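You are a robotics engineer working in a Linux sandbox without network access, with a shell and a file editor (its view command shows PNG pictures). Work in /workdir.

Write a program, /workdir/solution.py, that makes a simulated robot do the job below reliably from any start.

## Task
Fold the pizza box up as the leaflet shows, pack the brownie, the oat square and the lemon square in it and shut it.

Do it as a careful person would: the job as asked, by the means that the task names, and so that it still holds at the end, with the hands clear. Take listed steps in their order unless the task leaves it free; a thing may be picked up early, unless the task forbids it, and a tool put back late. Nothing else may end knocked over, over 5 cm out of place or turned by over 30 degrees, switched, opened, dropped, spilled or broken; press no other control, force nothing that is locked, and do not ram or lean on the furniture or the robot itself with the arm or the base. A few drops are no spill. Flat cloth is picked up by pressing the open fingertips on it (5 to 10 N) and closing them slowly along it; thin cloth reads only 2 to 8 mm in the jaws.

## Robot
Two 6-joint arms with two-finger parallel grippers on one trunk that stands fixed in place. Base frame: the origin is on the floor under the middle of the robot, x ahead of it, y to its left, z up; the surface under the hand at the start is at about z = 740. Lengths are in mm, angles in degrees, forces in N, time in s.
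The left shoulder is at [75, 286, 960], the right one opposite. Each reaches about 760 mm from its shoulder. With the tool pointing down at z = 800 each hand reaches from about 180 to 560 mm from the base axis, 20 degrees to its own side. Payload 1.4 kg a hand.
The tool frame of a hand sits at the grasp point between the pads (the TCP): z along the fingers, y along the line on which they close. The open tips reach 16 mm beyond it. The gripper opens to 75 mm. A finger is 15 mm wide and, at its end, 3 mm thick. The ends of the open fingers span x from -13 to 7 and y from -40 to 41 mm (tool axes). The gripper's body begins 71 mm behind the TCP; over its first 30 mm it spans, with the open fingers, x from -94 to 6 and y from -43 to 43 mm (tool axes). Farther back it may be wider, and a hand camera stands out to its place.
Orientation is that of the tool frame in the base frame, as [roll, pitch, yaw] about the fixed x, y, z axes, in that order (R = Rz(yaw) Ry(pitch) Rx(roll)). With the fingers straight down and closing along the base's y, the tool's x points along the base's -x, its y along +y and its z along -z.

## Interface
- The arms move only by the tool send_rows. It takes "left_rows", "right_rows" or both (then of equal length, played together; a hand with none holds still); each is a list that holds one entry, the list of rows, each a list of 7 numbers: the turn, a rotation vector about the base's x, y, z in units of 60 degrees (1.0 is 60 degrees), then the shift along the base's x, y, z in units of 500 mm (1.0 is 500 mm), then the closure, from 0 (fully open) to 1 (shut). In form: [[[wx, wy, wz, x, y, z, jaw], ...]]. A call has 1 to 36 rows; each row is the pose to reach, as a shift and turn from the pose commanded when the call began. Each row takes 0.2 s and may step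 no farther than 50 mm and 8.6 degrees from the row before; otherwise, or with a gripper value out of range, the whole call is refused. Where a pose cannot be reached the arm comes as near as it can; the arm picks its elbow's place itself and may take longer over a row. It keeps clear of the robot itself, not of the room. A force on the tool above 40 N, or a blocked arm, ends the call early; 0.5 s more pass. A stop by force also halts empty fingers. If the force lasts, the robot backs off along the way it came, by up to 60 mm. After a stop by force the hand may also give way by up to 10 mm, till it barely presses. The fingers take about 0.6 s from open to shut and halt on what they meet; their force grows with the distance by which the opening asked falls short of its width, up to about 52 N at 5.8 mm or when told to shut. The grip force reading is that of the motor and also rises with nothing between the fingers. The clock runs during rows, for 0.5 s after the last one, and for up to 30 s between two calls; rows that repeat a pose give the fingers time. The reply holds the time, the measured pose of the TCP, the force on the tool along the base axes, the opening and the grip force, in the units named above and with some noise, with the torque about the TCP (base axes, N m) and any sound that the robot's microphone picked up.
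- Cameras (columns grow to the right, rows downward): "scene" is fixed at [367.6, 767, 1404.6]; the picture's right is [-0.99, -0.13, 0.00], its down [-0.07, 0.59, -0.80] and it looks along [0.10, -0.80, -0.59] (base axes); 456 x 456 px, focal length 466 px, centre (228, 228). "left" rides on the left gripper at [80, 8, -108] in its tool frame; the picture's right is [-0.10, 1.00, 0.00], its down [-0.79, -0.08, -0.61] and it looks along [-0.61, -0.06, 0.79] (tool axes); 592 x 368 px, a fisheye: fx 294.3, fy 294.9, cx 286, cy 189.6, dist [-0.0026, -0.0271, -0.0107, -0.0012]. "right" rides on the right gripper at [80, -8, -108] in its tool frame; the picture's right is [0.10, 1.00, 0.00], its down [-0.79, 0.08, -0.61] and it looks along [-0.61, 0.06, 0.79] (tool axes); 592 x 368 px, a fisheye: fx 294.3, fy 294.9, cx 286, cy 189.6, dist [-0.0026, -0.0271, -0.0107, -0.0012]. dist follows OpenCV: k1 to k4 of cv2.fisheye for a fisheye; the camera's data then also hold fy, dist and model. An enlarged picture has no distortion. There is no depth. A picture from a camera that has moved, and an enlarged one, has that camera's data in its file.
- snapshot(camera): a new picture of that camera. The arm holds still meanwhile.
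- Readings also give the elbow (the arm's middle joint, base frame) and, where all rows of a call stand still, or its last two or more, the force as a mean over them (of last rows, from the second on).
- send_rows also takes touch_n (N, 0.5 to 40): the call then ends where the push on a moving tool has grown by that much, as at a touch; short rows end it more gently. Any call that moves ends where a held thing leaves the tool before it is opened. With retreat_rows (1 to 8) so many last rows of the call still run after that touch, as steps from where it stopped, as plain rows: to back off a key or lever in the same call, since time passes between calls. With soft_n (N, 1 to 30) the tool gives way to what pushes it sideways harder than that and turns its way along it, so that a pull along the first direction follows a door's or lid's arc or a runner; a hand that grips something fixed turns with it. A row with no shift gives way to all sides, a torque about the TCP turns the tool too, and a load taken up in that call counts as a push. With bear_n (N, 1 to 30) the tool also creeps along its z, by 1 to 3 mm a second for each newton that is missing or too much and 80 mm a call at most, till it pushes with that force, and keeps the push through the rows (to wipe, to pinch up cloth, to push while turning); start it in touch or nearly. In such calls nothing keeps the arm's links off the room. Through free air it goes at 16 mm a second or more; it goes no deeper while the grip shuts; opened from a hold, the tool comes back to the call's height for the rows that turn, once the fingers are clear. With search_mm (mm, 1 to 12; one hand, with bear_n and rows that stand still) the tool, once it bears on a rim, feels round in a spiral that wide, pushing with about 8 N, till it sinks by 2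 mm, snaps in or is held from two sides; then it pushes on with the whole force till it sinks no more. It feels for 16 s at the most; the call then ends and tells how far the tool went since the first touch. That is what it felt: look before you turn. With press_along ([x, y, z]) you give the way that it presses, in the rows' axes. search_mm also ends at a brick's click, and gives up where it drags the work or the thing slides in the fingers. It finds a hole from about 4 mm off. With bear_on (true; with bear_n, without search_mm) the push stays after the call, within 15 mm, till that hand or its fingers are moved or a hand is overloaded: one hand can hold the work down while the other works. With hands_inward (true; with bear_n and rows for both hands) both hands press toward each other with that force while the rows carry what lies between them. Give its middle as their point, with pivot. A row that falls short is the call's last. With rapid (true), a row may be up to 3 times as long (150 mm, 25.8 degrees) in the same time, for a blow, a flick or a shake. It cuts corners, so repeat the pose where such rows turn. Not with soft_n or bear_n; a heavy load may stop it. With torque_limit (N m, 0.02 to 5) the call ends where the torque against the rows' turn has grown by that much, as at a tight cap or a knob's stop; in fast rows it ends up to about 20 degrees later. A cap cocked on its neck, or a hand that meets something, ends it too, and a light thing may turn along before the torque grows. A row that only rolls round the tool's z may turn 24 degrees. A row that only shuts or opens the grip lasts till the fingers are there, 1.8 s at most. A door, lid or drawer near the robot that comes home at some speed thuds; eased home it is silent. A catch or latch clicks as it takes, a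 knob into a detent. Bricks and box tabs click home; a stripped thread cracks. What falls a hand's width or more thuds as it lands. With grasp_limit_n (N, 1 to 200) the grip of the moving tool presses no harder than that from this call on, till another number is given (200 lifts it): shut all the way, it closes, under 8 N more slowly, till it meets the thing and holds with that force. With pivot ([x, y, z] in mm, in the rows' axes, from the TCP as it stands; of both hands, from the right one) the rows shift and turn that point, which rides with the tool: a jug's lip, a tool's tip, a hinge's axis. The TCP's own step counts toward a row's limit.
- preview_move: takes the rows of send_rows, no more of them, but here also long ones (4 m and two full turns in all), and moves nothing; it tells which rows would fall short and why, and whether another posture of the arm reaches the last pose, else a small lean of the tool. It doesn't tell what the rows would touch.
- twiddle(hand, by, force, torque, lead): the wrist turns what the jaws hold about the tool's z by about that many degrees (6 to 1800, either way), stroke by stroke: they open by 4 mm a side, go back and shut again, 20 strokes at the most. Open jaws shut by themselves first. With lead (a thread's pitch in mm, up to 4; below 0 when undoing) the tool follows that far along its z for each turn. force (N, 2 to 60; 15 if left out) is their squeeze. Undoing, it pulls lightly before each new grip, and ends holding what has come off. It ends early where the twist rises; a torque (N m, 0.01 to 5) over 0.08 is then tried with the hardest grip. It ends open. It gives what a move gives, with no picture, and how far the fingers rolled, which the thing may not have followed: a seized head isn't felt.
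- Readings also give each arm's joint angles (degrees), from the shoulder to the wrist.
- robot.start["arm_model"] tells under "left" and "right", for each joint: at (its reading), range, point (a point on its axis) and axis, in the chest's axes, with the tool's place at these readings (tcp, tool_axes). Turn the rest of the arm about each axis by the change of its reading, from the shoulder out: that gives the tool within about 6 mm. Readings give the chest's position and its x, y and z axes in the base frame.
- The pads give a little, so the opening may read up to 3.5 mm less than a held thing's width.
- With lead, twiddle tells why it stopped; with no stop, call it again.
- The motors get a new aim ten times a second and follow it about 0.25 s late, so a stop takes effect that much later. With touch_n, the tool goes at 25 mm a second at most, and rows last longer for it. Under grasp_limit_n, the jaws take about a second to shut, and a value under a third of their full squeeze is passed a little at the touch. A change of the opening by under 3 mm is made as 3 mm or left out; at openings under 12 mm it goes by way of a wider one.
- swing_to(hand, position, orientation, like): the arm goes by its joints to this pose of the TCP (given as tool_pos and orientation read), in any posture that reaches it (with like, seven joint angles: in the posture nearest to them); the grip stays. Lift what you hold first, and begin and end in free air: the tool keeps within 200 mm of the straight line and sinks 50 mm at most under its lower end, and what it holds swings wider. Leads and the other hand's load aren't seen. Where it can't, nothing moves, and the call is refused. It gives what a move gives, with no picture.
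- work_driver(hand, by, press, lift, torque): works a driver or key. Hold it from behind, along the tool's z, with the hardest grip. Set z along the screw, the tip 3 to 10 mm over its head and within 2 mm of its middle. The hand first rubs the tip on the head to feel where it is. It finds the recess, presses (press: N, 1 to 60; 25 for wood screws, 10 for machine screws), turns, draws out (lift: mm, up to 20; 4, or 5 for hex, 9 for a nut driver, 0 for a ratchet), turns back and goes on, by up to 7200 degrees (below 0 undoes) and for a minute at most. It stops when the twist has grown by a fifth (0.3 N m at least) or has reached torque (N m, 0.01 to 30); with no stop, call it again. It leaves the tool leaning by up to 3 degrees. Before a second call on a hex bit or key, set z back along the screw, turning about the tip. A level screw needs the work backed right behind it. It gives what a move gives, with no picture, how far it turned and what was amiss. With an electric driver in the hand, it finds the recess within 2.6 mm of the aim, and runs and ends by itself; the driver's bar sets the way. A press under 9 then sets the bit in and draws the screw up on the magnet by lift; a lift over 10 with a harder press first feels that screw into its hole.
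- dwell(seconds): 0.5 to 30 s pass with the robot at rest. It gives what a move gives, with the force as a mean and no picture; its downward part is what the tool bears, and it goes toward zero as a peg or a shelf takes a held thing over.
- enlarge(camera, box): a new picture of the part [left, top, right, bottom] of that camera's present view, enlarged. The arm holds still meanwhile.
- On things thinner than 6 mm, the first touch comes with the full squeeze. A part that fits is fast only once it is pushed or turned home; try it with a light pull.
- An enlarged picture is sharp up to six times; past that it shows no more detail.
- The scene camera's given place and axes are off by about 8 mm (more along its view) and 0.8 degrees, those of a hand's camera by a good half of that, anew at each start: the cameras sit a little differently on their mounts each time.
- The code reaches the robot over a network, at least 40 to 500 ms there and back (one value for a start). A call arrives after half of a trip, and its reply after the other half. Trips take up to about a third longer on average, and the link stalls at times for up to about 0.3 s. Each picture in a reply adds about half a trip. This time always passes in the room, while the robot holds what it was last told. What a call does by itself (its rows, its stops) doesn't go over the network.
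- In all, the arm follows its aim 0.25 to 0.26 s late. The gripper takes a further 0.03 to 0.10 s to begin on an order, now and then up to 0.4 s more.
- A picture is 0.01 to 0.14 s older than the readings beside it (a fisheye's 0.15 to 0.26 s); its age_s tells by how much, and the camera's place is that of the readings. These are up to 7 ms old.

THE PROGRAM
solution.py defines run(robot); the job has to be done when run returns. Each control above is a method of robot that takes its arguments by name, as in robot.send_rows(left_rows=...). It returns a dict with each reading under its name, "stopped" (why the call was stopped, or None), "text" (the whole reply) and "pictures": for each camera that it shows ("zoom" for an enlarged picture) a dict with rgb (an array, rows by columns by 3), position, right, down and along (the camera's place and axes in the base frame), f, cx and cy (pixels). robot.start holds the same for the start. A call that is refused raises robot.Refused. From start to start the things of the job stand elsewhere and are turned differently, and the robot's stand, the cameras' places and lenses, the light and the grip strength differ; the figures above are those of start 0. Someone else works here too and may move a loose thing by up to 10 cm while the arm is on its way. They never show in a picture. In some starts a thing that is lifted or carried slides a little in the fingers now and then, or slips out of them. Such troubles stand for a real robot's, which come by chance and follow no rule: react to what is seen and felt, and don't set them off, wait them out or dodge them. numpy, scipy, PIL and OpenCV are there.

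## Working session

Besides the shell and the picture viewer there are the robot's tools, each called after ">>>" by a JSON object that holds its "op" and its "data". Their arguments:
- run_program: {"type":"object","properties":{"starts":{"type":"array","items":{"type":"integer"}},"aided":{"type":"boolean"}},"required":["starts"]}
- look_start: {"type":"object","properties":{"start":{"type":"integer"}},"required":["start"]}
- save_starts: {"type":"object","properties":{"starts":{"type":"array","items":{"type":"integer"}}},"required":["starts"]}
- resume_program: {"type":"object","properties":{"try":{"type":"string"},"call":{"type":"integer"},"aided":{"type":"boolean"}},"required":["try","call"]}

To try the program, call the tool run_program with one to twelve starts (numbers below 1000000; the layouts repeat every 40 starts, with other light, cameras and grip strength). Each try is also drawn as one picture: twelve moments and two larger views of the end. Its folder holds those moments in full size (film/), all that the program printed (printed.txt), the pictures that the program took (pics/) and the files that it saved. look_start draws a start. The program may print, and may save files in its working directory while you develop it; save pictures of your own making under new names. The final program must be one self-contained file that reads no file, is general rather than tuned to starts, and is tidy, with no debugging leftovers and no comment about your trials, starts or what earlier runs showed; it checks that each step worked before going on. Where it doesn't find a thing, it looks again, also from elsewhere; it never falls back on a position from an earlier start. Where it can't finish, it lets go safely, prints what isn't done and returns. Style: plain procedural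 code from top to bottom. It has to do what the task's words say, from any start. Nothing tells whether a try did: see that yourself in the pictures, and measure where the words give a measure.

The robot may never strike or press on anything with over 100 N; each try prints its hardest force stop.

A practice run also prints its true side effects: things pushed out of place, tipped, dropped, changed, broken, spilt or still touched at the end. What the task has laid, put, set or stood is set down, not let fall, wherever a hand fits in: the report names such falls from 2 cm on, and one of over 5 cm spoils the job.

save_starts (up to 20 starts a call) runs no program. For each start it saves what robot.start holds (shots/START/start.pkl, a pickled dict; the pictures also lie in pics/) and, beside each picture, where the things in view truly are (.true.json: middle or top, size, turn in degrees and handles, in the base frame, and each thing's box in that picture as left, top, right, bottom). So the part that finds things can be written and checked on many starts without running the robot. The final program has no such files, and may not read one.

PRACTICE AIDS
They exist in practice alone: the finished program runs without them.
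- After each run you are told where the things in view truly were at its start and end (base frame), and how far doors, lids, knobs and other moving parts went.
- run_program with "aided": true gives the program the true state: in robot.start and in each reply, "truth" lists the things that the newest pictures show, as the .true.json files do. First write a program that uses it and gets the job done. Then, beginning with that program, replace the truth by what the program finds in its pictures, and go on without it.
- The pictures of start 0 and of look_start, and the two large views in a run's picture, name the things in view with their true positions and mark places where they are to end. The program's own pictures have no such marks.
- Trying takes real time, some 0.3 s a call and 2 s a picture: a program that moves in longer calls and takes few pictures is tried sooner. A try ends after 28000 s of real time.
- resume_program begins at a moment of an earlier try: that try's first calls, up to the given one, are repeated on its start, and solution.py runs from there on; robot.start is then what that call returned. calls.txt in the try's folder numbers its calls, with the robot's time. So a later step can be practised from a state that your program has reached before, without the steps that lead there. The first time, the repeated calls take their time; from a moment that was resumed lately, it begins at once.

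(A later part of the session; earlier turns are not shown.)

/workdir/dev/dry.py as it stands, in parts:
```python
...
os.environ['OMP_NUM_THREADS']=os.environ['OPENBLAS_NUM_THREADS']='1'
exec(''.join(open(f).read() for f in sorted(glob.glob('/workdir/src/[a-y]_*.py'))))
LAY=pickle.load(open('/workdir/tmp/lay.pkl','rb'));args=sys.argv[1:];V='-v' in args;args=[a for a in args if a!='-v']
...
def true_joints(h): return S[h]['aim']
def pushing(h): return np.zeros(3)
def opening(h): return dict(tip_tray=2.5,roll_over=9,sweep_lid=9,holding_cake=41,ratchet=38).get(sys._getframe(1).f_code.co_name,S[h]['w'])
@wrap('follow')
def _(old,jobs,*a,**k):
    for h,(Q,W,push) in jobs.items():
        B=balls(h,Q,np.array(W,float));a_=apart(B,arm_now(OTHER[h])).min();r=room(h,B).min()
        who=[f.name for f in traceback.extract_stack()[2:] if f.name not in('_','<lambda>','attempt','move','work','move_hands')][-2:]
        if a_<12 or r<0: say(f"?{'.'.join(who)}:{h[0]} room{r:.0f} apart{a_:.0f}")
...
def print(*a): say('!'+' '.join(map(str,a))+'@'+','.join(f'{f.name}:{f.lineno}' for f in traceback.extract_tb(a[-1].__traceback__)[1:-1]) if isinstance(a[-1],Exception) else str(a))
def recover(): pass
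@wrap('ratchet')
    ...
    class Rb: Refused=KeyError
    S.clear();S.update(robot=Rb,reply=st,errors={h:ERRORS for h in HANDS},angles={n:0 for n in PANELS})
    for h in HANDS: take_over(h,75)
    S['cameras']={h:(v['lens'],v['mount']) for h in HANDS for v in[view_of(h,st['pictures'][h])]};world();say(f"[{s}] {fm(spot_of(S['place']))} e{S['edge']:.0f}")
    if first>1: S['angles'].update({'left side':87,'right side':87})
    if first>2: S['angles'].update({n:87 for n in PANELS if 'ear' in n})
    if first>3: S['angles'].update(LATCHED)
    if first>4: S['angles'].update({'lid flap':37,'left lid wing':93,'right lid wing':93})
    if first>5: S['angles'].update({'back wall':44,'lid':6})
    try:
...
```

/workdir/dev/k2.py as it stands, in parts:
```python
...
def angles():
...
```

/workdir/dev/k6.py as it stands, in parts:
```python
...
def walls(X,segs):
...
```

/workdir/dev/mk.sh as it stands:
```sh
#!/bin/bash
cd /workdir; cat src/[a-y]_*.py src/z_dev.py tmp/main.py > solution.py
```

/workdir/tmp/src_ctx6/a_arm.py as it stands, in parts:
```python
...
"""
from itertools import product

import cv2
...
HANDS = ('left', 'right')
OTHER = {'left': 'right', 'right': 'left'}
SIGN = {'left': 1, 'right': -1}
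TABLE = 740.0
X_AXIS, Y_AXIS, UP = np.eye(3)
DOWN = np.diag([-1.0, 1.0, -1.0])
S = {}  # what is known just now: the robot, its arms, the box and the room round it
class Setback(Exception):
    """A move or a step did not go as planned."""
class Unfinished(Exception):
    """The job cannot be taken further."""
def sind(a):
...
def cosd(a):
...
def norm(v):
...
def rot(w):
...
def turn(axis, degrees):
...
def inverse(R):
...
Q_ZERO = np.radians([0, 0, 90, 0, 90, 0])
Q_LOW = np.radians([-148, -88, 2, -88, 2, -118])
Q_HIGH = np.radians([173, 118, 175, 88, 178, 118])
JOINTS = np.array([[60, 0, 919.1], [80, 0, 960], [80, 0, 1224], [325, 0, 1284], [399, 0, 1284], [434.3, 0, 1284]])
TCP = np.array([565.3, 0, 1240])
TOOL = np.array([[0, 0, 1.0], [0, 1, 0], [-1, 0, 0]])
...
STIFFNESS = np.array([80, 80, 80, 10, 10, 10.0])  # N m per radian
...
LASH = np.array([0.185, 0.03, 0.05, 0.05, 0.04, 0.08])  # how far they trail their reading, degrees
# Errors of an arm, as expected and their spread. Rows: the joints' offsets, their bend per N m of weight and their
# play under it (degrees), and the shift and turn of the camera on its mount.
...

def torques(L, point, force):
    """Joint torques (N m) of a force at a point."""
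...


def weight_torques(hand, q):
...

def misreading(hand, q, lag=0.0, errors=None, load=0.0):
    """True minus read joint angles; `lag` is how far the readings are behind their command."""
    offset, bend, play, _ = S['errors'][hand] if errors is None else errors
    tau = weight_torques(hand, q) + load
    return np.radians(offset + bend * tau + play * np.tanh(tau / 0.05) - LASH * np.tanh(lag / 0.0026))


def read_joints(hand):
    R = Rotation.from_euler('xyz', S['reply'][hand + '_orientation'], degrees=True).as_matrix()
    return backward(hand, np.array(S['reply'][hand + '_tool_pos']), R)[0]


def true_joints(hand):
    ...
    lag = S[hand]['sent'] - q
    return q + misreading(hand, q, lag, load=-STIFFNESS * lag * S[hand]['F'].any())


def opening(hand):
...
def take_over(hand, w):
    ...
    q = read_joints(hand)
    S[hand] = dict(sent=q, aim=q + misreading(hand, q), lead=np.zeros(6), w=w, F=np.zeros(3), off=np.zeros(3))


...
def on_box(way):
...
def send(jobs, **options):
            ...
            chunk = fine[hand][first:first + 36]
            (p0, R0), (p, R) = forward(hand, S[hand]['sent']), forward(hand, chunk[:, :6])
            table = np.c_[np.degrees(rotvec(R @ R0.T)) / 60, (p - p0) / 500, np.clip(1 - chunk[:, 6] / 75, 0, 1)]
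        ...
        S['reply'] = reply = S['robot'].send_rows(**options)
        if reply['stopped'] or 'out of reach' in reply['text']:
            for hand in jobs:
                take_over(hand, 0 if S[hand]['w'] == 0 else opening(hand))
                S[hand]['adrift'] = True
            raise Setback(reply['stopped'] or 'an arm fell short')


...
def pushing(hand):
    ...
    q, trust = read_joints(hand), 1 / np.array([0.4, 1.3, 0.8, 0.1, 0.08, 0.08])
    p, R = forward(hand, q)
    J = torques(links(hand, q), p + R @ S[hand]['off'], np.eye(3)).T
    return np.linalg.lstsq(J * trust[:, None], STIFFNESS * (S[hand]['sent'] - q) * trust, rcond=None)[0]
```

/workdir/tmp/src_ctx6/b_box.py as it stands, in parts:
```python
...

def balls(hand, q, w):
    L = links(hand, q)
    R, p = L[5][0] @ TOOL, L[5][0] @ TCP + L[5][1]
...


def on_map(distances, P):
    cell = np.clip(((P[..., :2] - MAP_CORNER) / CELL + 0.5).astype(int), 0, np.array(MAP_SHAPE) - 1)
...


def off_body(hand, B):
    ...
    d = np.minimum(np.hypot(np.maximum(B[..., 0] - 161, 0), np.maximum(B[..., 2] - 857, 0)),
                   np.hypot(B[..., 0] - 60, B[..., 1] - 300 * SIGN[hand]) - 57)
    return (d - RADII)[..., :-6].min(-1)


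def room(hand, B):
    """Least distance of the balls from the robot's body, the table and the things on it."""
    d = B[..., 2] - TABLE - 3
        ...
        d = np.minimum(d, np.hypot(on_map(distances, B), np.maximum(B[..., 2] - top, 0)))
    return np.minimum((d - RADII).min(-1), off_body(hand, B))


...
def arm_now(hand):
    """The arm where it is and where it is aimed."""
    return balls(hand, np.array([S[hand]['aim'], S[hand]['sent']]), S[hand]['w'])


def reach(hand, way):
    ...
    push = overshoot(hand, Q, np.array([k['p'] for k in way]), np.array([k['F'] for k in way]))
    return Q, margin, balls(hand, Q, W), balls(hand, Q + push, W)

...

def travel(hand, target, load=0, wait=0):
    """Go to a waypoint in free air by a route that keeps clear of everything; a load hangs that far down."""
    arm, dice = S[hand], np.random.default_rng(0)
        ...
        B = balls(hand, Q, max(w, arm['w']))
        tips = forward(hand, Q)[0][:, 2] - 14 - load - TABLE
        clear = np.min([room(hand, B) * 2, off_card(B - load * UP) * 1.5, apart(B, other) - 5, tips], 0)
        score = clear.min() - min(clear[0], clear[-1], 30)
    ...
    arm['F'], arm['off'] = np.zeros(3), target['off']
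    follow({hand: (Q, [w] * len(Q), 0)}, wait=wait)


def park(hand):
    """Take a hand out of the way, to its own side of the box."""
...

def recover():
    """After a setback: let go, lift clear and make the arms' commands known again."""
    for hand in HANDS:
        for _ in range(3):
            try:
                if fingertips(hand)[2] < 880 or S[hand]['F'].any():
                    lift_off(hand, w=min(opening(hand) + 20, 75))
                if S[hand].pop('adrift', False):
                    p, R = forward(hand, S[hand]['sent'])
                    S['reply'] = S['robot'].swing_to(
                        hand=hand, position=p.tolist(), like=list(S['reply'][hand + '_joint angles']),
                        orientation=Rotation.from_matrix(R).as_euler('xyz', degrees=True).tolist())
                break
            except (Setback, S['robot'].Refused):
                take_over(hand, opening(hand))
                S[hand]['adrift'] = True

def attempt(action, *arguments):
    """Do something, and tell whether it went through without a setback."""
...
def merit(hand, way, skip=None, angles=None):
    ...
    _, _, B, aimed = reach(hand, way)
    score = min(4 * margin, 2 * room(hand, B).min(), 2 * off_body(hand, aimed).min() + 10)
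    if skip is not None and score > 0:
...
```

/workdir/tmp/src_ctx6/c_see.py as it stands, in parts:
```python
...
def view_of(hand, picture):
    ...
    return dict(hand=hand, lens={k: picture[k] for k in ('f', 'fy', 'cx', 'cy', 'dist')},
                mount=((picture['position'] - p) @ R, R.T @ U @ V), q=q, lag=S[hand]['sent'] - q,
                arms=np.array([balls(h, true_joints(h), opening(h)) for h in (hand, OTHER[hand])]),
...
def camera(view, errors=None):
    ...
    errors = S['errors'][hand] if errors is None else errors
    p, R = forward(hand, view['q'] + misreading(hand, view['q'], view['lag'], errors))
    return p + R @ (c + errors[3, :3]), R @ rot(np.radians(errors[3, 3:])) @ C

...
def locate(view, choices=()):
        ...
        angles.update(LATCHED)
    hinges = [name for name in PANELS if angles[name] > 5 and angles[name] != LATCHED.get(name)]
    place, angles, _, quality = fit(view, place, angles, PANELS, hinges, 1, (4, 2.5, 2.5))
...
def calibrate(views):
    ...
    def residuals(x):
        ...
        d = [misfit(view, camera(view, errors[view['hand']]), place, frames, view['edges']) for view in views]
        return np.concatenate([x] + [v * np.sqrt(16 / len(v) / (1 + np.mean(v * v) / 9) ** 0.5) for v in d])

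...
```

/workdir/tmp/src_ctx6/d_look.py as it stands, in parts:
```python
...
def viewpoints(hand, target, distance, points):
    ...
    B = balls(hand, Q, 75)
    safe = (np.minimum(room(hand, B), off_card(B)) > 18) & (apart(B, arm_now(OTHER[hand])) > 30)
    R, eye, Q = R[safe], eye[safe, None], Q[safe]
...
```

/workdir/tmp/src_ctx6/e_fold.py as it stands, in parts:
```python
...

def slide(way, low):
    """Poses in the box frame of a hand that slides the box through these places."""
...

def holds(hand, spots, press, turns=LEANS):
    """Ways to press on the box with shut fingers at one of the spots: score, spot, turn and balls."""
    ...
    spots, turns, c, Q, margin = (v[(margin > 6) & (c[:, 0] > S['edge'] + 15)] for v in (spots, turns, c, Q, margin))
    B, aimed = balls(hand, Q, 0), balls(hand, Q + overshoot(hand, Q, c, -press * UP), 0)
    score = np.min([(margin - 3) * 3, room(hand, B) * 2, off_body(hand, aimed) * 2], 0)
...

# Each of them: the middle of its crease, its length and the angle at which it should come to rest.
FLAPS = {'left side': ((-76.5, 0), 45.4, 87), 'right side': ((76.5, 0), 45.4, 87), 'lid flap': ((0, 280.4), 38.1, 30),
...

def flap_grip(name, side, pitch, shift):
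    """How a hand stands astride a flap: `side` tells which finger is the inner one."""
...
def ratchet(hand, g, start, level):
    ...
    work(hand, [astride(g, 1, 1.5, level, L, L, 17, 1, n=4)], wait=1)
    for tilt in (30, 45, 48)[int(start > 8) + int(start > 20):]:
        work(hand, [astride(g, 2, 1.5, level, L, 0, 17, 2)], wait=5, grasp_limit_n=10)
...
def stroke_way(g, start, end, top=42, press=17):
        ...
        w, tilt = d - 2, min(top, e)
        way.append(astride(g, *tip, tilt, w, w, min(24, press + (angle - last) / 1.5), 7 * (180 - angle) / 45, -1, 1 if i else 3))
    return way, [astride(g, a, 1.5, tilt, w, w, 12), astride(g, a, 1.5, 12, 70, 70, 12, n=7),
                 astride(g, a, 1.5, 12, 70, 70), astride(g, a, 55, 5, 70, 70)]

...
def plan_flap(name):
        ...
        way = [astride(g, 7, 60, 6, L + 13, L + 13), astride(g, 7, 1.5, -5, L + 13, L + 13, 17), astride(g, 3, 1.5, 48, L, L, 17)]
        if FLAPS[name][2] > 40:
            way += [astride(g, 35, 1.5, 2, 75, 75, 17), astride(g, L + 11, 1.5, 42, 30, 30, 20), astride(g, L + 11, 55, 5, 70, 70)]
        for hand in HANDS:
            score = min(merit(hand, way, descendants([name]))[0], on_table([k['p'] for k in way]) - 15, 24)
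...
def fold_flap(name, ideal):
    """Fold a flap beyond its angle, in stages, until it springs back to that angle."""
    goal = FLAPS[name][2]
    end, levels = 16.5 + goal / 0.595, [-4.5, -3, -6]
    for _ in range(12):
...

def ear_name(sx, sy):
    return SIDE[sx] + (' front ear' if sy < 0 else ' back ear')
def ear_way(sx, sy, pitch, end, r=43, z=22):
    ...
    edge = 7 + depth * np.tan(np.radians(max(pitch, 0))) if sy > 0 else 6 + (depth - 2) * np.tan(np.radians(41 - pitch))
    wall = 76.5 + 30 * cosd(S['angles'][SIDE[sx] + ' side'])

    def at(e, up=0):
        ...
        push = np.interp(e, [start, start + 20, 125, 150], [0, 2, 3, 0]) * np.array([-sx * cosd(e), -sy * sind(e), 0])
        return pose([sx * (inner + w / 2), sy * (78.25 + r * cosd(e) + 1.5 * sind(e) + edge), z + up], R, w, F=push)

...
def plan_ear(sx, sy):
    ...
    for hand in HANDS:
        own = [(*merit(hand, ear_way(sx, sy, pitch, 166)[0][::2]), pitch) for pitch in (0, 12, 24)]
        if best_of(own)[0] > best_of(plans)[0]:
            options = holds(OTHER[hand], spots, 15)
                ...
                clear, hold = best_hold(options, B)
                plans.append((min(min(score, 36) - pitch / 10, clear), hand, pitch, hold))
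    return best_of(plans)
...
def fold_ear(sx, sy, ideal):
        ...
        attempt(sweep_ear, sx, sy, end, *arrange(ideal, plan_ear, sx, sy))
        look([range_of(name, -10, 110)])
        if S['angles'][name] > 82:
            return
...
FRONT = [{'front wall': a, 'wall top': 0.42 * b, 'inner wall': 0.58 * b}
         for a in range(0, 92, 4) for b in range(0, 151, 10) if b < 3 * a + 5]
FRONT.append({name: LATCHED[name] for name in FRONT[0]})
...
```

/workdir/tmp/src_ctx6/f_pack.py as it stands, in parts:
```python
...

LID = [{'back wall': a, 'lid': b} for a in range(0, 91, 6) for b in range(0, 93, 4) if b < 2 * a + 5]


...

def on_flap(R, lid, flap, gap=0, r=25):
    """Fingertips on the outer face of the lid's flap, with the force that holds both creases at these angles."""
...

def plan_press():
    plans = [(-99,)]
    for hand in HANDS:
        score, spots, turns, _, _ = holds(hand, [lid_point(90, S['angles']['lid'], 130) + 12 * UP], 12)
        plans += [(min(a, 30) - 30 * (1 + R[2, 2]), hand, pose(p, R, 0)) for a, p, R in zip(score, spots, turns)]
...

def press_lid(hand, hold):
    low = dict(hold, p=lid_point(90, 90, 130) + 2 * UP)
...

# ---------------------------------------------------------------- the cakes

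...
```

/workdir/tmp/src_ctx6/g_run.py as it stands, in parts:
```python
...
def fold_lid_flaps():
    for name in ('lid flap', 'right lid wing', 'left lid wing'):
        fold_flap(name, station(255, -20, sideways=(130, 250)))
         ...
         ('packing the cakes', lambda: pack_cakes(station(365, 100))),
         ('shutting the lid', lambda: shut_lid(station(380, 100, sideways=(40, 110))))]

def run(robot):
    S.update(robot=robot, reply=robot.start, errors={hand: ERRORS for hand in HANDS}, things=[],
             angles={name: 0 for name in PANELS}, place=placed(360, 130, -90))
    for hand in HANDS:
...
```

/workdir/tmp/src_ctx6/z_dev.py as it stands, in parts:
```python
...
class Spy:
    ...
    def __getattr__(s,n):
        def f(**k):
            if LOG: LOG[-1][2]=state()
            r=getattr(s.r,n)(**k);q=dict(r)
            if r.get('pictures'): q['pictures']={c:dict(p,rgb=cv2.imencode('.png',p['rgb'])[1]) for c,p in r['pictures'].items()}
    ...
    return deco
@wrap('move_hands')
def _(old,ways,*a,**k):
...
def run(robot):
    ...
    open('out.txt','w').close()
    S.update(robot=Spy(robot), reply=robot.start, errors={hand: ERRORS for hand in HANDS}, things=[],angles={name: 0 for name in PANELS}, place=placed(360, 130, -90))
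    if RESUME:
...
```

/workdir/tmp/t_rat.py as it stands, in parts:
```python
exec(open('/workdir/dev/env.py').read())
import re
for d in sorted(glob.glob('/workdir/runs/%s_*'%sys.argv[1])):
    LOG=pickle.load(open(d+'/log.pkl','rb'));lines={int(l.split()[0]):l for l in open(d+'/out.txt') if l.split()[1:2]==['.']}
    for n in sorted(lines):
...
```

```bash
cd /workdir; python3 - <<'E'
import re
def sub(f,a,b,n=1):
    s=open('src/'+f).read(); assert s.count(a)>=1,(f,a); assert n==0 or s.count(a)==n,(f,a,s.count(a)); open('src/'+f,'w').write(s.replace(a,b))
A='a_arm.py'
s=open('src/'+A).read()
i=s.index('# Errors of an arm');j=s.index('def torques(')
s=s[:i]+'''Q_USUAL = np.radians([20, 25, 85, 70, 90, 0])
# Errors of an arm, as expected and their spread. Rows: the joints' offsets, their bend per N m of weight, their play
# under it and their drift per radian (degrees); the shift and turn of the camera on its mount, and of the arm's foot.
ERRORS = np.array([[0, 1.2, -0.7, 0, 0, 0], [0, 0, 0.22, 0, 0, 0], [0, 0, 0, 0.2, 0.05, 0.35],
                   [0, 0, -0.4, -0.6, -0.4, 0], [0, 0, 0, 0, 0, 0], [4, 0, 0, 0, -1.2, 0]])
ERROR_SPREAD = np.array([[0.7, 0.7, 0.7, 2, 2, 2], [0, 0, 0.03, 0, 0.3, 0], [0, 0, 0, 0.2, 0, 0.3],
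                         [0.3, 0.3, 0.3, 0.3, 0.3, 0.3], [3, 3, 4, 0.35, 0.35, 0.35], [15, 8, 5, 0.4, 0.6, 0]])
AS_READ = 0 * ERRORS  # the arm as the robot takes it to be


def foot(hand, errors=None):
    """Turn and shift that take an arm to its place on the trunk."""
    shift, tilt = np.split((S['errors'][hand] if errors is None else errors)[5], 2)
    R, pivot = rot(np.radians(tilt)), np.array([60, 0, 900])
    return R, pivot - R @ pivot + shift + [0, 300 * SIGN[hand], 0]


def links(hand, q, errors=None):
    """Turn and shift of each link, and the point and direction of each joint's axis."""
    s = SIGN[hand]
    axes = np.array([[0, 0, -s], [0, 1, 0], [0, 1, 0], [0, 1, 0], [0, 0, s], [-s, 0, 0]], float)
    turns, (R, t), out = rot((q - Q_ZERO)[..., None] * axes), foot(hand, errors), []
    for i in range(6):
        point = R @ JOINTS[i] + t + 0 * q[..., :3]
        R = R @ turns[..., i, :, :]
        t = point - R @ JOINTS[i]
        out.append((R, t, point, R @ axes[i]))
    return out


def forward(hand, q, errors=None):
    R, t = links(hand, q, errors)[5][:2]
    return R @ TCP + t, R @ TOOL


def backward(hand, p, R, errors=None):
    """Joint angles for a tool pose, and their margin to the limits in degrees (below 0: out of reach)."""
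    s, (R0, t0) = SIGN[hand], foot(hand, errors)
    c = (p + R @ [-44, 0, -166.3] - t0) @ R0 - [60, 0, 960]
    az = np.arctan2(c[..., 1], c[..., 0])
    ca, sa = np.cos(az)[..., None], np.sin(az)[..., None]
    M = R0.T @ R @ TOOL.T
    m0, m1 = ca * M[..., 0, :] + sa * M[..., 1, :], ca * M[..., 1, :] - sa * M[..., 0, :]
    pitch = (np.arctan2(-M[..., 2, 0], m0[..., 0]) + np.pi / 2) % (2 * np.pi) - np.pi / 2
    r, z = np.hypot(c[..., 0], c[..., 1]) - 20 - 74 * np.cos(pitch), c[..., 2] + 74 * np.sin(pitch)
    d = np.hypot(r, z)
    upper = np.arctan2(r, z) - np.arccos(np.clip((264 ** 2 + d * d - 252.24 ** 2) / (528 * d), -1, 1))
    fore = np.arctan2(r - 264 * np.sin(upper), z - 264 * np.cos(upper)) % (2 * np.pi) - np.radians(76.24)
    q = np.stack([-s * az, upper, fore - upper + np.pi / 2, pitch - fore,
                  np.pi / 2 + s * np.arcsin(np.clip(m1[..., 0], -1, 1)), -s * np.arctan2(-m1[..., 2], m1[..., 1])], -1)
    return q, np.minimum(np.degrees(np.minimum(q - Q_LOW, Q_HIGH - q)).min(-1), (514 - d) / 2)


'''+s[j:]
open('src/'+A,'w').write(s)
sub(A,'''def misreading(hand, q, lag=0.0, errors=None, load=0.0):
    """True minus read joint angles; `lag` is how far the readings are behind their command."""
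    offset, bend, play, _ = S['errors'][hand] if errors is None else errors
    tau = weight_torques(hand, q) + load
    return np.radians(offset + bend * tau + play * np.tanh(tau / 0.05) - LASH * np.tanh(lag / 0.0026))
''','''def misreading(hand, q, lag=0.0, errors=None, tau=None):
    """True minus read joint angles; `lag` is how far the readings are behind their command, `tau` the load."""
    offset, bend, play, drift = (S['errors'][hand] if errors is None else errors)[:4]
    tau = weight_torques(hand, q) if tau is None else tau
    return np.radians(offset + bend * tau + play * np.tanh(tau / 0.05) + drift * (q - Q_USUAL) - LASH * np.tanh(lag / 0.0026))
''')
sub(A,"np.array(S['reply'][hand + '_tool_pos']), R)[0]","np.array(S['reply'][hand + '_tool_pos']), R, AS_READ)[0]")
sub(A,"misreading(hand, q, lag, load=-STIFFNESS * lag * S[hand]['F'].any())","misreading(hand, q, lag, tau=weight_torques(hand, q) - STIFFNESS * lag * S[hand]['F'].any())")
sub(A,"""    S[hand] = dict(sent=q, aim=q + misreading(hand, q), lead=np.zeros(6), w=w, F=np.zeros(3), off=np.zeros(3))""",
"""    S[hand] = dict(sent=q, aim=q + misreading(hand, q), lead=np.zeros(6), w=w, F=np.zeros(3), off=np.zeros(3), adrift=True)""")
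sub(A,"forward(hand, S[hand]['sent']), forward(hand, chunk[:, :6])","forward(hand, S[hand]['sent'], AS_READ), forward(hand, chunk[:, :6], AS_READ)")
sub(A,'''        if reply['stopped'] or 'out of reach' in reply['text']:
            for hand in jobs:
                take_over(hand, 0 if S[hand]['w'] == 0 else opening(hand))
                S[hand]['adrift'] = True
            raise Setback(reply['stopped'] or 'an arm fell short')
''','''        S['clicks'] += reply['text'].count('click')
        short = [float(mm) for mm in re.findall(r'short by (\\d+\\.?\\d*) mm', reply['text'])]
        for hand in jobs:
            S[hand]['adrift'] |= bool(short)
            if reply['stopped']:
                take_over(hand, 0 if S[hand]['w'] == 0 else opening(hand))
        if reply['stopped'] or max(short, default=0) > 12:
            raise Setback(reply['stopped'] or 'an arm fell short')


def swing_true(hand):
    """After a stop or a shortfall, make the arm's command the one that is kept here."""
    p, R = forward(hand, S[hand]['sent'], AS_READ)
    try:
        S['reply'] = S['robot'].swing_to(
            hand=hand, position=p.tolist(), like=list(S['reply'][hand + '_joint angles']),
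            orientation=Rotation.from_matrix(R).as_euler('xyz', degrees=True).tolist())
        S[hand]['adrift'] = False
    except S['robot'].Refused as refusal:
        print('Refused:', refusal)
''')
sub(A,"from itertools import product\n","import re\nfrom itertools import product\n")
B='b_box.py'
sub(B,'''def balls(hand, q, w):
    L = links(hand, q)''','''def balls(hand, q, w, errors=None):
    L = links(hand, q, errors)''')
sub(B,'''def on_map(''','''def aimed_balls(hand, Q, w, push=0):
    """The arm where the robot takes it to be sent."""
    return balls(hand, Q - misreading(hand, Q) + push, w, AS_READ)


def on_map(''')
sub(B,"300 * SIGN[hand]) - 57)","300 * SIGN[hand]) - 66)")
sub(B,'''def room(hand, B):
    """Least distance of the balls from the robot's body, the table and the things on it."""''','''def room(B):
    """Least distance of the balls from the table and the things on it."""''')
sub(B,"    return np.minimum((d - RADII).min(-1), off_body(hand, B))\n","    return (d - RADII).min(-1)\n")
sub(B,"    return balls(hand, np.array([S[hand]['aim'], S[hand]['sent']]), S[hand]['w'])","    return np.array([balls(hand, S[hand]['aim'], S[hand]['w']), balls(hand, S[hand]['sent'], S[hand]['w'], AS_READ)])")
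sub(B,"balls(hand, Q, W), balls(hand, Q + push, W)","balls(hand, Q, W), aimed_balls(hand, Q, W, push)")
sub(B,"clear = np.min([room(hand, B) * 2, off_card(B - load * UP) * 1.5, apart(B, other) - 5, tips], 0)",
"clear = np.min([room(B) * 2, off_body(hand, aimed_balls(hand, Q, 75)) * 2, off_card(B) * 1.5,\n                        apart(B, other) - 5, tips], 0)")
sub(B," - 14 - load - TABLE"," - 14 - TABLE")
sub(B,'''def travel(hand, target, load=0, wait=0):
    """Go to a waypoint in free air by a route that keeps clear of everything; a load hangs that far down."""''','''def travel(hand, target, wait=0):
    """Go to a waypoint in free air by a route that keeps clear of everything."""''')
sub(B,"    follow({hand: (Q, [w] * len(Q), 0)}, wait=wait)\n","    follow({hand: (Q, [w] * len(Q), 0)}, wait=wait)\n    if arm['adrift']:\n        swing_true(hand)\n")
s=open('src/'+B).read();i=s.index('def recover');j=s.index('def attempt')
s=s[:i]+'''def recover():
    """After a setback: let go and lift clear."""
    for hand in HANDS:
        for _ in range(3):
            try:
                if fingertips(hand)[2] < 880 or S[hand]['F'].any():
                    lift_off(hand, w=min(opening(hand) + 20, 75) if opening(hand) > 1 else 0)
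                if S[hand]['adrift']:
                    swing_true(hand)
                break
            except (Setback, S['robot'].Refused):
                take_over(hand, opening(hand))


'''+s[j:];open('src/'+B,'w').write(s)
sub(B,"score = min(4 * margin, 2 * room(hand, B).min(), 2 * off_body(hand, aimed).min() + 10)","score = min(4 * margin, 2 * room(B).min(), 2 * off_body(hand, aimed).min())")
C='c_see.py'
sub(C,"    p, R = forward(hand, q)\n    U, _, V","    p, R = forward(hand, q, AS_READ)\n    U, _, V")
sub(C,"q=q, lag=S[hand]['sent'] - q,","q=q, lag=S[hand]['sent'] - q, tau=weight_torques(hand, q),")
sub(C,'''misreading(hand, view['q'], view['lag'], errors))
    return p + R @ (c + errors[3, :3]), R @ rot(np.radians(errors[3, 3:])) @ C''','''misreading(hand, view['q'], view['lag'], errors, view['tau']), errors)
    return p + R @ (c + errors[4, :3]), R @ rot(np.radians(errors[4, 3:])) @ C''')
sub(C,'''        return np.concatenate([x] + [v''','''        astray = [(forward(hand, Q_USUAL + misreading(hand, Q_USUAL, errors=errors[hand]), errors[hand])[0]
                   - forward(hand, Q_USUAL, AS_READ)[0]) / 6 for hand in HANDS]
        return np.concatenate([x] + astray + [v''')
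D='d_look.py'
sub(D,"    safe = (np.minimum(room(hand, B), off_card(B)) > 18) & (apart(B, arm_now(OTHER[hand])) > 30)","    safe = np.min([room(B), off_card(B), off_body(hand, aimed_balls(hand, Q, 75)), apart(B, arm_now(OTHER[hand])) - 12], 0) > 18")
E_='e_fold.py'
sub(E_,"balls(hand, Q + overshoot(hand, Q, c, -press * UP), 0)","aimed_balls(hand, Q, 0, overshoot(hand, Q, c, -press * UP))")
sub(E_,"room(hand, B) * 2,","room(B) * 2,")
sub('g_run.py',"things=[],\n","things=[], clicks=0,\n")
sub('z_dev.py',"things=[],angles","things=[],clicks=0,angles")
E
sed -i "s/r=room(h,B).min()/r=min(room(B).min(),off_body(h,aimed_balls(h,Q,np.array(W,float),push)).min())/; s/errors={h:ERRORS for h in HANDS},/errors={h:ERRORS for h in HANDS},clicks=0,/; s/^def recover(): pass/def recover(): pass\ndef swing_true(h): pass/" dev/dry.py
cat > tmp/t_cal3.py <<'E'
exec(open('/workdir/dev/env.py').read())
D=pickle.load(open('/workdir/tmp/cal2.pkl','rb'));frames=panel_frames({})
for run,(views,spot,est) in D.items():
    S['errors']={h:ERRORS for h in HANDS};S['place']=placed(*est);t=time.time()
    for v in views: v['tau']=weight_torques(v['hand'],v['q'])
    pl,E=calibrate(views)
    r=[np.sqrt(np.mean(misfit(v,camera(v,E[v['hand']]),pl,frames,v['edges'])**2)) for v in views]
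    print(run,'gauge',spot_of(pl)-spot,f'rms {np.sqrt(np.mean(np.square(r))):.2f} max {max(r):.2f} t{time.time()-t:.0f}')
    for h in HANDS:
        e=E[h];print('  ',h[0],e[0],e[3],e[4],e[5],'astray',forward(h,Q_USUAL+misreading(h,Q_USUAL,errors=e),e)[0]-forward(h,Q_USUAL,AS_READ)[0])
print(forward('left',Q_USUAL,AS_READ))
E
OMP_NUM_THREADS=1 python3 tmp/t_cal3.py
```

```text
058_start0 gauge [-0.2 -1.6  0.1] rms 0.48 max 0.86 t6
   l [ 0.2  0.5 -0.5  3.8  0.1 -3.1] [-0.   0.2 -0.5 -0.7 -0.6  0.1] [-7.2 -2.3  1.7 -0.2 -0.5  0.2] [17.  -4.3 -6.3 -0.2 -1.3  0. ] astray [-0.3  3.4 -0.1]
   r [ 0.2  0.9 -0.1 -1.3 -0.4  4.1] [-0.2  0.  -0.3 -0.5 -0.5 -0. ] [-3.4 -4.1 -1.3  0.5  0.   0.3] [-0.1 -3.3 -3.6  0.2 -1.6  0. ] astray [-2.1  2.  -3.4]
058_start9 gauge [-0.4 -5.5  0.2] rms 0.77 max 2.17 t6
   l [-0.2  0.   0.7  5.3 -0.7  2. ] [ 0.1 -0.3 -1.  -1.  -0.4  0.1] [ 1.8  1.1  0.2 -0.2 -0.1 -0.1] [27.  -4.  -6.7 -0.  -1.1  0. ] astray [-1.9  4.  -1.4]
   r [ 0.   1.1 -0.9 -3.   0.6 -0.4] [-0.1 -0.2 -0.3 -0.3 -0.3  0.1] [-2.4 -0.9 -1.6 -0.1 -0.3  0. ] [-12.1  -1.4  -2.1  -0.   -1.5   0. ] astray [-0.6  1.  -1.6]
058_start27 gauge [ 2.7 -0.4 -0. ] rms 0.49 max 1.19 t5
   l [ 0.3  0.5 -0.3 -2.6 -1.5 -1.1] [-0.2  0.1 -0.3 -0.7 -0.6  0.1] [-3.9  1.8  0.9  0.5 -0.3 -0. ] [-4.9  3.5  0.6 -0.1 -0.9  0. ] astray [-0.1 -3.9 -1.2]
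   r [ 0.5  0.8 -0.8  2.5  1.5 -4. ] [-0.2 -0.3 -0.4 -0.4 -0.4  0.1] [ 1.   3.6 -3.  -0.1 -0.1 -0.2] [10.5  6.  -0.8 -0.1 -0.6  0. ] astray [ 0.6 -2.3 -0.5]
058_start34 gauge [-0.6 -0.4  0.5] rms 0.38 max 0.56 t4
   l [-0.1  0.3 -0.2  0.   0.2 -0.2] [-0.1  0.3 -0.3 -0.5 -0.4  0. ] [ 2.8  1.2 -2.2  0.2  0.  -0. ] [ 2.4 -1.7 -2.7  0.1 -1.3  0. ] astray [-1.3  0.6 -0.1]
   r [-0.3  0.8 -0.   0.3 -2.1 -1.6] [-0.   0.1 -0.2 -0.4 -0.3  0. ] [-1.2 -1.8  0.3 -0.2 -0.   0. ] [ 8.  -0.5 -2.8 -0.2 -1.5  0. ] astray [ 0.6  0.5 -2.2]
(array([377.9, 184.3, 931.6]), array([[-0.9,  0.3, -0. ],
       [ 0.3,  0.9,  0. ],
       [ 0. ,  0. , -1. ]]))
```

```bash
cd /workdir; cat > dev/ed.py <<'E'
def sub(f,a,b,n=1):
    s=open('/workdir/src/'+f).read(); assert s.count(a)>=1,(f,a); assert n==0 or s.count(a)==n,(f,a,s.count(a)); open('/workdir/src/'+f,'w').write(s.replace(a,b))
def cut(f,a,b,new):
    """replace from the start of a up to the start of b"""
    s=open('/workdir/src/'+f).read();i=s.index(a);j=s.index(b,i+1) if b else len(s);open('/workdir/src/'+f,'w').write(s[:i]+new+s[j:])
A,B,C,D,E,F,G,Z='a_arm.py b_box.py c_see.py d_look.py e_fold.py f_pack.py g_run.py z_dev.py'.split()
E
python3 - <<'EOF'
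exec(open('dev/ed.py').read())
sub(A,"[[0, 1.2, -0.7, 0, 0, 0]","[[0, 0.7, -0.3, 0, 0, 0]");sub(A,"[0, 0, -0.4, -0.6, -0.4, 0], [0, 0, 0, 0, 0, 0], [4, 0, 0, 0, -1.2, 0]","[0, 0, -0.4, -0.55, -0.4, 0], [0, 0, 0, 0, 0, 0], [5, 0, -2.5, 0, -1.2, 0]")
sub(C,"[0]) / 6 for hand","[0]) / 4 for hand")
cut(E,'def slide(','def holds(','''def slide(places, low):
    """Poses in the box frame of a hand that slides the box through these places."""
    return [pose(to_box(c + R @ low['p']), S['place'][1].T @ R @ low['R'], low['w'], F=low['F']) for c, R in places]


def raised_sides():
    return [s for s, name in SIDE.items() if S['angles'][name + ' side'] > 50]


def drag_grips():
    """Ways to take hold of the box, each with its drawback: by a side wall, or by pressing on it while it is flat."""
    grips = []
    for s, y, tilt, spin in product(raised_sides(), (0, -30, 30), (0, 15, -15, 30, -30), (90, 270)):
        angle = S['angles'][SIDE[s] + ' side']
        grips.append((abs(tilt) / 5 + abs(y) / 15, pose([s * (76.5 + 27 * cosd(angle)), y, 1.5 + 27 * sind(angle)],
                      turn(Y_AXIS, s * (90 - angle)) @ leaning(tilt, 0, spin), 0, F=-2 * UP)))
    return grips or [(abs(pitch) / 5 + abs(y - 70) / 15, pose([0, y, 3], turn(UP, spin) @ turn(Y_AXIS, pitch) @ DOWN, 66, F=-12 * UP))
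                     for y, pitch, spin in product((20, 70, 170), (0, 20, -20), range(0, 360, 30))]


def drag(target):
    """Slide the box to a place, or part of the way there."""
    here = spot_of(S['place'])
    for part in (1, 0.5, 0.25):
        stops, plans = [placed(*(here + (target - here) * t)) for t in np.linspace(0, part, 4)], []
        for hand, (drawback, grip) in product(HANDS, drag_grips()):
            way = slide(stops, grip)
            above = [shifted(k, -55 * k['R'][:, 2], F=0 * UP, w=max(k['w'], 30)) for k in (way[0], way[-1])]
            score = min(merit(hand, way + above)[0], on_table([k['p'] for k in way]) - 0.4 * grip['w'], 30)
            if score > 0:
                score = min(score, merit(hand, [above[0], way[0]], [SIDE[s] + ' side' for s in raised_sides()])[0])
            plans.append((score - drawback, hand, way, above))
        score, hand, way, above = best_of(plans)
        if score > 5:
            break
    if score < -5:
        raise Setback('the box cannot be dragged')
    first, last, wide = way[0], way[-1], above[0]['w']
    pull = np.zeros(3) if raised_sides() else 5 * (last['p'] - first['p']) / max(norm(last['p'] - first['p']), 8)
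    park(OTHER[hand])
    approach(hand, above[0])
    work(hand, [shifted(first, -10 * first['R'][:, 2], F=0 * UP, w=wide), dict(first, F=0 * UP, w=wide), dict(first, n=5)],
         grasp_limit_n=200)
    if raised_sides() and not 1 < opening(hand) < 7:
        raise Setback('the side wall is not in the jaws')
    work(hand, [dict(k, F=k['F'] + pull) for k in way], step=10, swing=2)
    work(hand, [dict(last, n=2), dict(last, F=0 * UP, w=wide, n=4), above[1]])
    S['place'] = stops[-1]


def free_places(ideal):
    """Where the box is, and where it can be slid without touching anything, nearest to the ideal place first."""
    here, P = spot_of(S['place']), card_points(S['angles'])[::4]
    turns = np.arange(-24, 25, 12) + ideal[2] if raised_sides() else here[2:]
    spots = np.array(list(product(np.arange(-60, 91, 15) + ideal[0], np.arange(-120, 121, 15) + ideal[1], turns)))
    spots = np.vstack([here, spots[np.abs(spots - here).max(1) > 8]])
    gaps = []
    for t in np.linspace(0, 1, 6):
        at = here + t * (spots - here)
        Q = P[:, :2] @ inverse(turn(UP, at[:, 2]))[:, :2, :2] + at[:, None, :2]
        gaps.append(np.min([Q[..., 0] - 136] + [on_map(distances, Q) + 99 * (TABLE + P[:, 2] > top + 8)
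                                                for distances, top in S['things']], (0, 2)))
    free = (np.min(gaps, 0) >= min(gaps[0][0] - 2, 8)) & (gaps[-1] >= 14)
    free[0] = gaps[0][0] > 2 or not free.any()
    cost = norm((spots - ideal) * [1, 0.5, 2.2]) * (np.arange(len(spots)) > 0) - (np.arange(len(spots)) == 0)
    return spots[free][cost[free].argsort()]


def arrange(ideal, planner, *arguments):
    """Plan a step, after sliding the box to a place that suits it, if need be."""
    for enough in (13, 8, 6, 4, 2, None):
        place, plans = S['place'], []
        for spot in free_places(np.array(ideal, float))[:60] if enough else [spot_of(place)]:
            S['place'] = placed(*spot)
            here = norm(spot - spot_of(place)) < 1
            plan = planner(*arguments)
            plans.append((plan[0] + 4 * here, here, spot, plan))
            if plan[0] > (enough or 0 if here else 17 - len(plans) / 5):
                break
        S['place'] = place
        _, here, spot, plan = best_of(plans)
        if here and plan[0] > -3:
            return plan[1:]
        if here:
            break
        attempt(drag, spot)
        look()
    raise Unfinished('the arms do not reach the box')


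''')
cut(E,'# Each of them: the middle','def flap_grip','''# Each of them: the middle of its crease, its length, the least angle at which it is to rest and the fold that gives it.
FLAPS = {'left side': ((-76.5, 0), 45.4, 77, 162), 'right side': ((76.5, 0), 45.4, 77, 162),
         'left lid wing': ((-72, 212), 37.8, 46, 108), 'right lid wing': ((72, 212), 37.8, 46, 108),
         'lid flap': ((0, 280.4), 38.1, 89, 173)}


''')
sub(E,"int(start > 8)","int(start > 12)")
sub(E,"min(24, press + (angle - last) / 1.5)","min(22, press + (angle - last) / 1.5)")
sub(E,'''    return way, [astride(g, a, 1.5, tilt, w, w, 12), astride(g, a, 1.5, 12, 70, 70, 12, n=7),
                 astride(g, a, 1.5, 12, 70, 70), astride(g, a, 55, 5, 70, 70)]''','''    back = [astride(g, a, 1.5, b, v, v, 12, n=1) for b, v in np.linspace([tilt, w], [top, 75], 7)]
    return way, ([astride(g, a, 1.5, tilt, w, w, 12)] + back[1:]
                 + [astride(g, a, 1.5, top, 75, 75), astride(g, a, 45, top - 10, 75, 75)])''')
sub(E,'''        if FLAPS[name][2] > 40:
            way += [astride(g, 35, 1.5, 2, 75, 75, 17), astride(g, L + 11, 1.5, 42, 30, 30, 20), astride(g, L + 11, 55, 5, 70, 70)]
''','''        way += [astride(g, 35, 1.5, 2, 75, 75, 17), astride(g, L + 11, 1.5, 42, 30, 30, 20), astride(g, L + 11, 45, 32, 75, 75)]
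''')
cut(E,"    goal = FLAPS[name][2]\n","def ear_name",'''    (least, end), levels = FLAPS[name][2:], [-3.2, -4, -2.5]
    for _ in range(14):
        hand, g = arrange(ideal, plan_flap, name)
        start = S['angles'][name]
        park(OTHER[hand])
        if start < 30:
            attempt(ratchet, hand, g, start, levels[0])
            levels = levels[1:] + levels[:1]
        elif start < 66 and end > 140:
            attempt(stroke, hand, g, start, 115 if start < 50 else 140)
        elif attempt(stroke, hand, g, start, end):
            end = min(end + 4, 177)
        look([range_of(name, -4, 110)], slant=25 * (start < 30))
        if S['angles'][name] > least:
            return
    raise Unfinished('the %s does not stay folded' % name)


# ---------------------------------------------------------------- the ears

''')
sub(E,"    wall = 76.5 + 30 * cosd(S['angles'][SIDE[sx] + ' side'])\n","    lean = cosd(S['angles'][SIDE[sx] + ' side'])\n    wall = 76.5 + 30 * lean\n")
sub(E,"        return pose([sx * (inner + w / 2), sy * (78.25 + r * cosd(e) + 1.5 * sind(e) + edge), z + up], R, w, F=push)",
"        rise = (2 + r * lean) * max(sind(e), 0)\n        return pose([sx * (inner + w / 2), sy * (78.25 + r * cosd(e) + 1.5 * sind(e) + edge), z + rise + up], R, w, F=push)")
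sub(E,"for pitch in (0, 12, 24)]\n        if best_of(own)","for pitch in (0, 12, 24)]\n        if best_of(own)")
sub(E,"min(min(score, 36) - pitch / 10, clear)","min(min(score, 36) - (pitch / 10 if sy > 0 else (24 - pitch) / 4), clear)")
sub(E,"        look([range_of(name, -10, 110)])\n","        look([range_of(name, -20, 110), range_of(SIDE[sx] + ' side', 60, 94), range_of(name, -20, 110)])\n")
sub(E,"for a in range(0, 92, 4) for b in range(0, 151, 10)","for a in range(0, 77, 4) for b in range(0, 131, 10)")
sub(C,"    hinges = [name for name in PANELS if angles[name] > 5 and angles[name] != LATCHED.get(name)]","    hinges = [name for name, panel in PANELS.items() if angles[name] != LATCHED.get(name)\n              and (angles[name] > 5 or angles.get(panel[0], 0) > 60)]")
sub(G,"('lid flap', 'right lid wing', 'left lid wing')","('lid flap', 'right lid wing', 'left lid wing')")
sub(F,"LID = [{'back wall': a, 'lid': b} for a in range(0, 91, 6) for b in range(0, 93, 4) if b < 2 * a + 5]","LID = [{'back wall': a, 'lid': b} for a in range(0, 91, 6) for b in range(0, 93, 4) if b < 2 * a + 5]\nWINGS = {s: name + ' lid wing' for s, name in SIDE.items()}")
cut(F,'def on_flap(','def plan_press','''def on_wing(s, lean, back, lid, wing, gap=0):
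    """Shut fingertips on the outer face of a wing, with the force that holds it at this angle."""
    R, inward, rest = leaning(0, s * lean, 90), along(back + lid + 90), S['angles'][WINGS[s]]
    down, out = s * X_AXIS * cosd(wing) + inward * sind(wing), s * X_AXIS * sind(wing) - inward * cosd(wing)
    depth, push = 25, 0.3 * (wing - max(rest, 0.6 * (wing - 16.5)))
    gap += 2.5 + abs(out @ R[:, :2]) @ [6.5, 3]
    return pose(lid_point(back, lid, 100) + 72 * s * X_AXIS + depth * down + gap * out, R, 0, F=-s * max(push, 0) * X_AXIS)


def wing_way(s, lean):
    """Come to a wing, squeeze it in, swing the lid down by it and leave."""
    back, lid, rest = (S['angles'][name] for name in ('back wall', 'lid', WINGS[s]))
    coming = [shifted(on_wing(s, lean, back, lid, rest, 14), [30 * s, 0, 25]), on_wing(s, lean, back, lid, rest, 14)]
    squeezing = [on_wing(s, lean, back, lid, wing) for wing in np.linspace(rest, 102, 5)]
    totals = np.linspace(back + lid, 158, 13)[1:]
    backs = np.interp(totals, [46, 66, 88, 112, 132, 146, 158], [40, 52, 60, 72, 82, 86, 87])
    backs += (back - np.interp(back + lid, [46, 66, 88, 112], [40, 52, 60, 72])) * np.linspace(0.8, 0, 12) ** 2
    swinging = [on_wing(s, lean, a, total - a, 102) for a, total in zip(backs, totals)]
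    last = dict(swinging[-1], F=np.zeros(3))
    return coming, squeezing, swinging, [shifted(last, [8 * s, 0, 2], n=8), shifted(last, [45 * s, 0, 35])]


def plan_wings():
    options = {}
    for s, hand in SIDE.items():
        options[hand] = []
        for lean in (45, 55, 65):
            ways = wing_way(s, lean)
            score, B = merit(hand, sum(ways, [])[::2])
            options[hand].append((min(score, 30) - abs(lean - 55) / 4, B, ways))
    plans = []
    for (a, A, left), (b, B, right) in product(options['left'], options['right']):
        gap = min(apart(A[i], B[i]).min() for i in (3, 6, 9)) - 10 if min(a, b) > 0 else 0
        plans.append((min(a, b, gap, on_table([0, -90, 0])), {'left': left, 'right': right}))
    return best_of(plans)


def swing_lid(ways):
    """Both hands squeeze the wings in and take the lid down by them, till they rub inside the side walls."""
    for hand in HANDS:
        park(hand)
    for hand in HANDS:
        approach(hand, ways[hand][0][0])
    move_hands({hand: on_box(ways[hand][0][1:]) for hand in HANDS}, grasp_limit_n=20)
    aims = {hand: ways[hand][1] + ways[hand][1][-1:] * 2 + ways[hand][2] + ways[hand][2][-1:] for hand in HANDS}
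    trim, more, done = {hand: np.zeros(3) for hand in HANDS}, 0, []
    for i in range(len(aims['left'])):
        done.append({hand: on_box([shifted(aims[hand][i], trim[hand], F=aims[hand][i]['F'] - s * more * X_AXIS, n=4)])
                     for s, hand in SIDE.items()})
        move_hands(done[-1], wait=1)
        miss = {hand: aims[hand][i]['p'] - to_box(fingertips(hand)) for hand in HANDS}
        if max(abs(m[2]) for m in miss.values()) > 14:
            break
        for hand in HANDS:
            trim[hand] = np.clip(trim[hand] + 0.6 * np.r_[(miss['left'][0] + miss['right'][0]) / 2, miss[hand][1:]], -18, 18)
        more = np.clip(more + 0.2 * (miss['left'][0] - miss['right'][0]) * (i > 0), -6, 6)
    else:
        S['angles'].update({'back wall': 87, 'lid': 71})
        done = []
    for step in done[-2::-1]:
        move_hands(step)
    for hand, way in ways.items():
        leaving = way[0][::-1] if done else [shifted(k, trim[hand]) for k in way[3]]
        aims[hand] = on_box([dict(k, n=8) for k in leaving])
    move_hands(aims)


''')
cut(F,'def press_lid(','# ---------------------------------------------------------------- the cakes','''def press_lid(hand, hold, pull):
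    """Press the lid home, pulling it back a little till its flap is behind the front wall."""
    lid = min(lid_angle() - 86, 82)
    half, low = (dict(hold, p=lid_point(a, b, 130) + 2 * UP) for a, b in ((85, 85), (88, 92)))
    hold = dict(hold, p=lid_point(86, lid, 130) + 4 * UP)
    park(OTHER[hand])
    approach(hand, shifted(hold, 45 * UP))
    work(hand, [shifted(hold, 10 * UP), hold, dict(hold, F=[0, pull / 2, -3]), dict(half, F=[0, pull, -7], n=8)], wait=2)
    work(hand, [dict(low, F=[0, 0, -9], n=5), dict(low, F=[0, -2, -15], n=4)], wait=3)
    work(hand, [dict(low, n=5), shifted(low, 70 * UP)])
    S['angles'].update({'back wall': 88, 'lid': 92})


def shut_lid(ideal):
    pull = 2.5
    for _ in range(8):
        if lid_angle() > 148:
            attempt(press_lid, *arrange(spot_of(S['place']), plan_press), pull)
            pull += 1.5
        else:
            attempt(swing_lid, *arrange(ideal, plan_wings))
        look([[dict(k, **{wing: 91 if sum(k.values()) > 140 else 58 for wing in WINGS.values()}) for k in LID]], slant=40)
        if lid_angle() > 175:
            return
    raise Unfinished('the lid does not stay shut')


''')
sub(F,"[lid_point(90, S['angles']['lid'], 130) + 12 * UP]","[lid_point(86, lid_angle() - 86, 130) + 14 * UP]")
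sub(G,"station(380, 100, sideways=(40, 110))","station(340, 100, sideways=(0, 60))")
sub(Z,"            if LOG: LOG[-1][2]=state()\n            r=getattr","            if LOG and LOG[-1][2] is None: LOG[-1][2]=state()\n            r=getattr")
sub(Z,"@wrap('move_hands')","@wrap('follow')\ndef _(old,*a,**k):\n    if LOG: LOG[-1][2]=state()\n    old(*a,**k)\n@wrap('move_hands')")
EOF
sed -i "s/holding_cake=41,/holding_cake=41,drag=2.5,/; s/S\['angles'\].update({'lid flap':37,'left lid wing':93,'right lid wing':93})/S['angles'].update({'lid flap':93,'left lid wing':55,'right lid wing':55})/; s/{'back wall':44,'lid':6}/{'back wall':36,'lid':11}/; s/{'left side':87,'right side':87}/{'left side':82,'right side':82}/" dev/dry.py
sed -i "s/^def pushing(h)/def fingertips(h): p,R=forward(h,S[h]['aim']);return p+R@TIP\ndef pushing(h)/" dev/dry.py
python3 dev/dry.py -v 7-7 0 9 27 34
```

```text
[0] 409,74,-52 e275 |7 drag>360,0,-90 plan_wings best -5 of 120 UNFINISHED the arms do not reach the box t19 cpu4
[9] 440,198,-76 e175 |7 drag>295,135,-78 plan_wings best -11 of 120 UNFINISHED the arms do not reach the box t19 cpu5
[27] 269,170,-92 e125 |7 drag>280,60,-90   ~~~~^^
  File "<string>", line 1723, in <lambda>
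  File "<string>", line 1599, in shut_lid
  File "/workdir/dev/dry.py", line 10, in <lambda>
    old=globals()[name];globals()[name]=lambda *a,**k:f(old,*a,**k)
                                                      ~^^^^^^^^^^^^
  File "/workdir/dev/dry.py", line 54, in _
    if V or len(sc)>5 or sc[-1]<10: say(f"{planner.__name__[5:]}{'' if not a or hasattr(a[0],'shape') else a}:{p[0][0]}{sc[-1]:.0f}/n{len(sc)}")
                                                                                                               ~~~~^^^
KeyError: 0
 t18 cpu2
[34] 347,99,-90 e225 |7 drag>355,60,-90 plan_wings best -23 of 120 UNFINISHED the arms do not reach the box t16 cpu3
```

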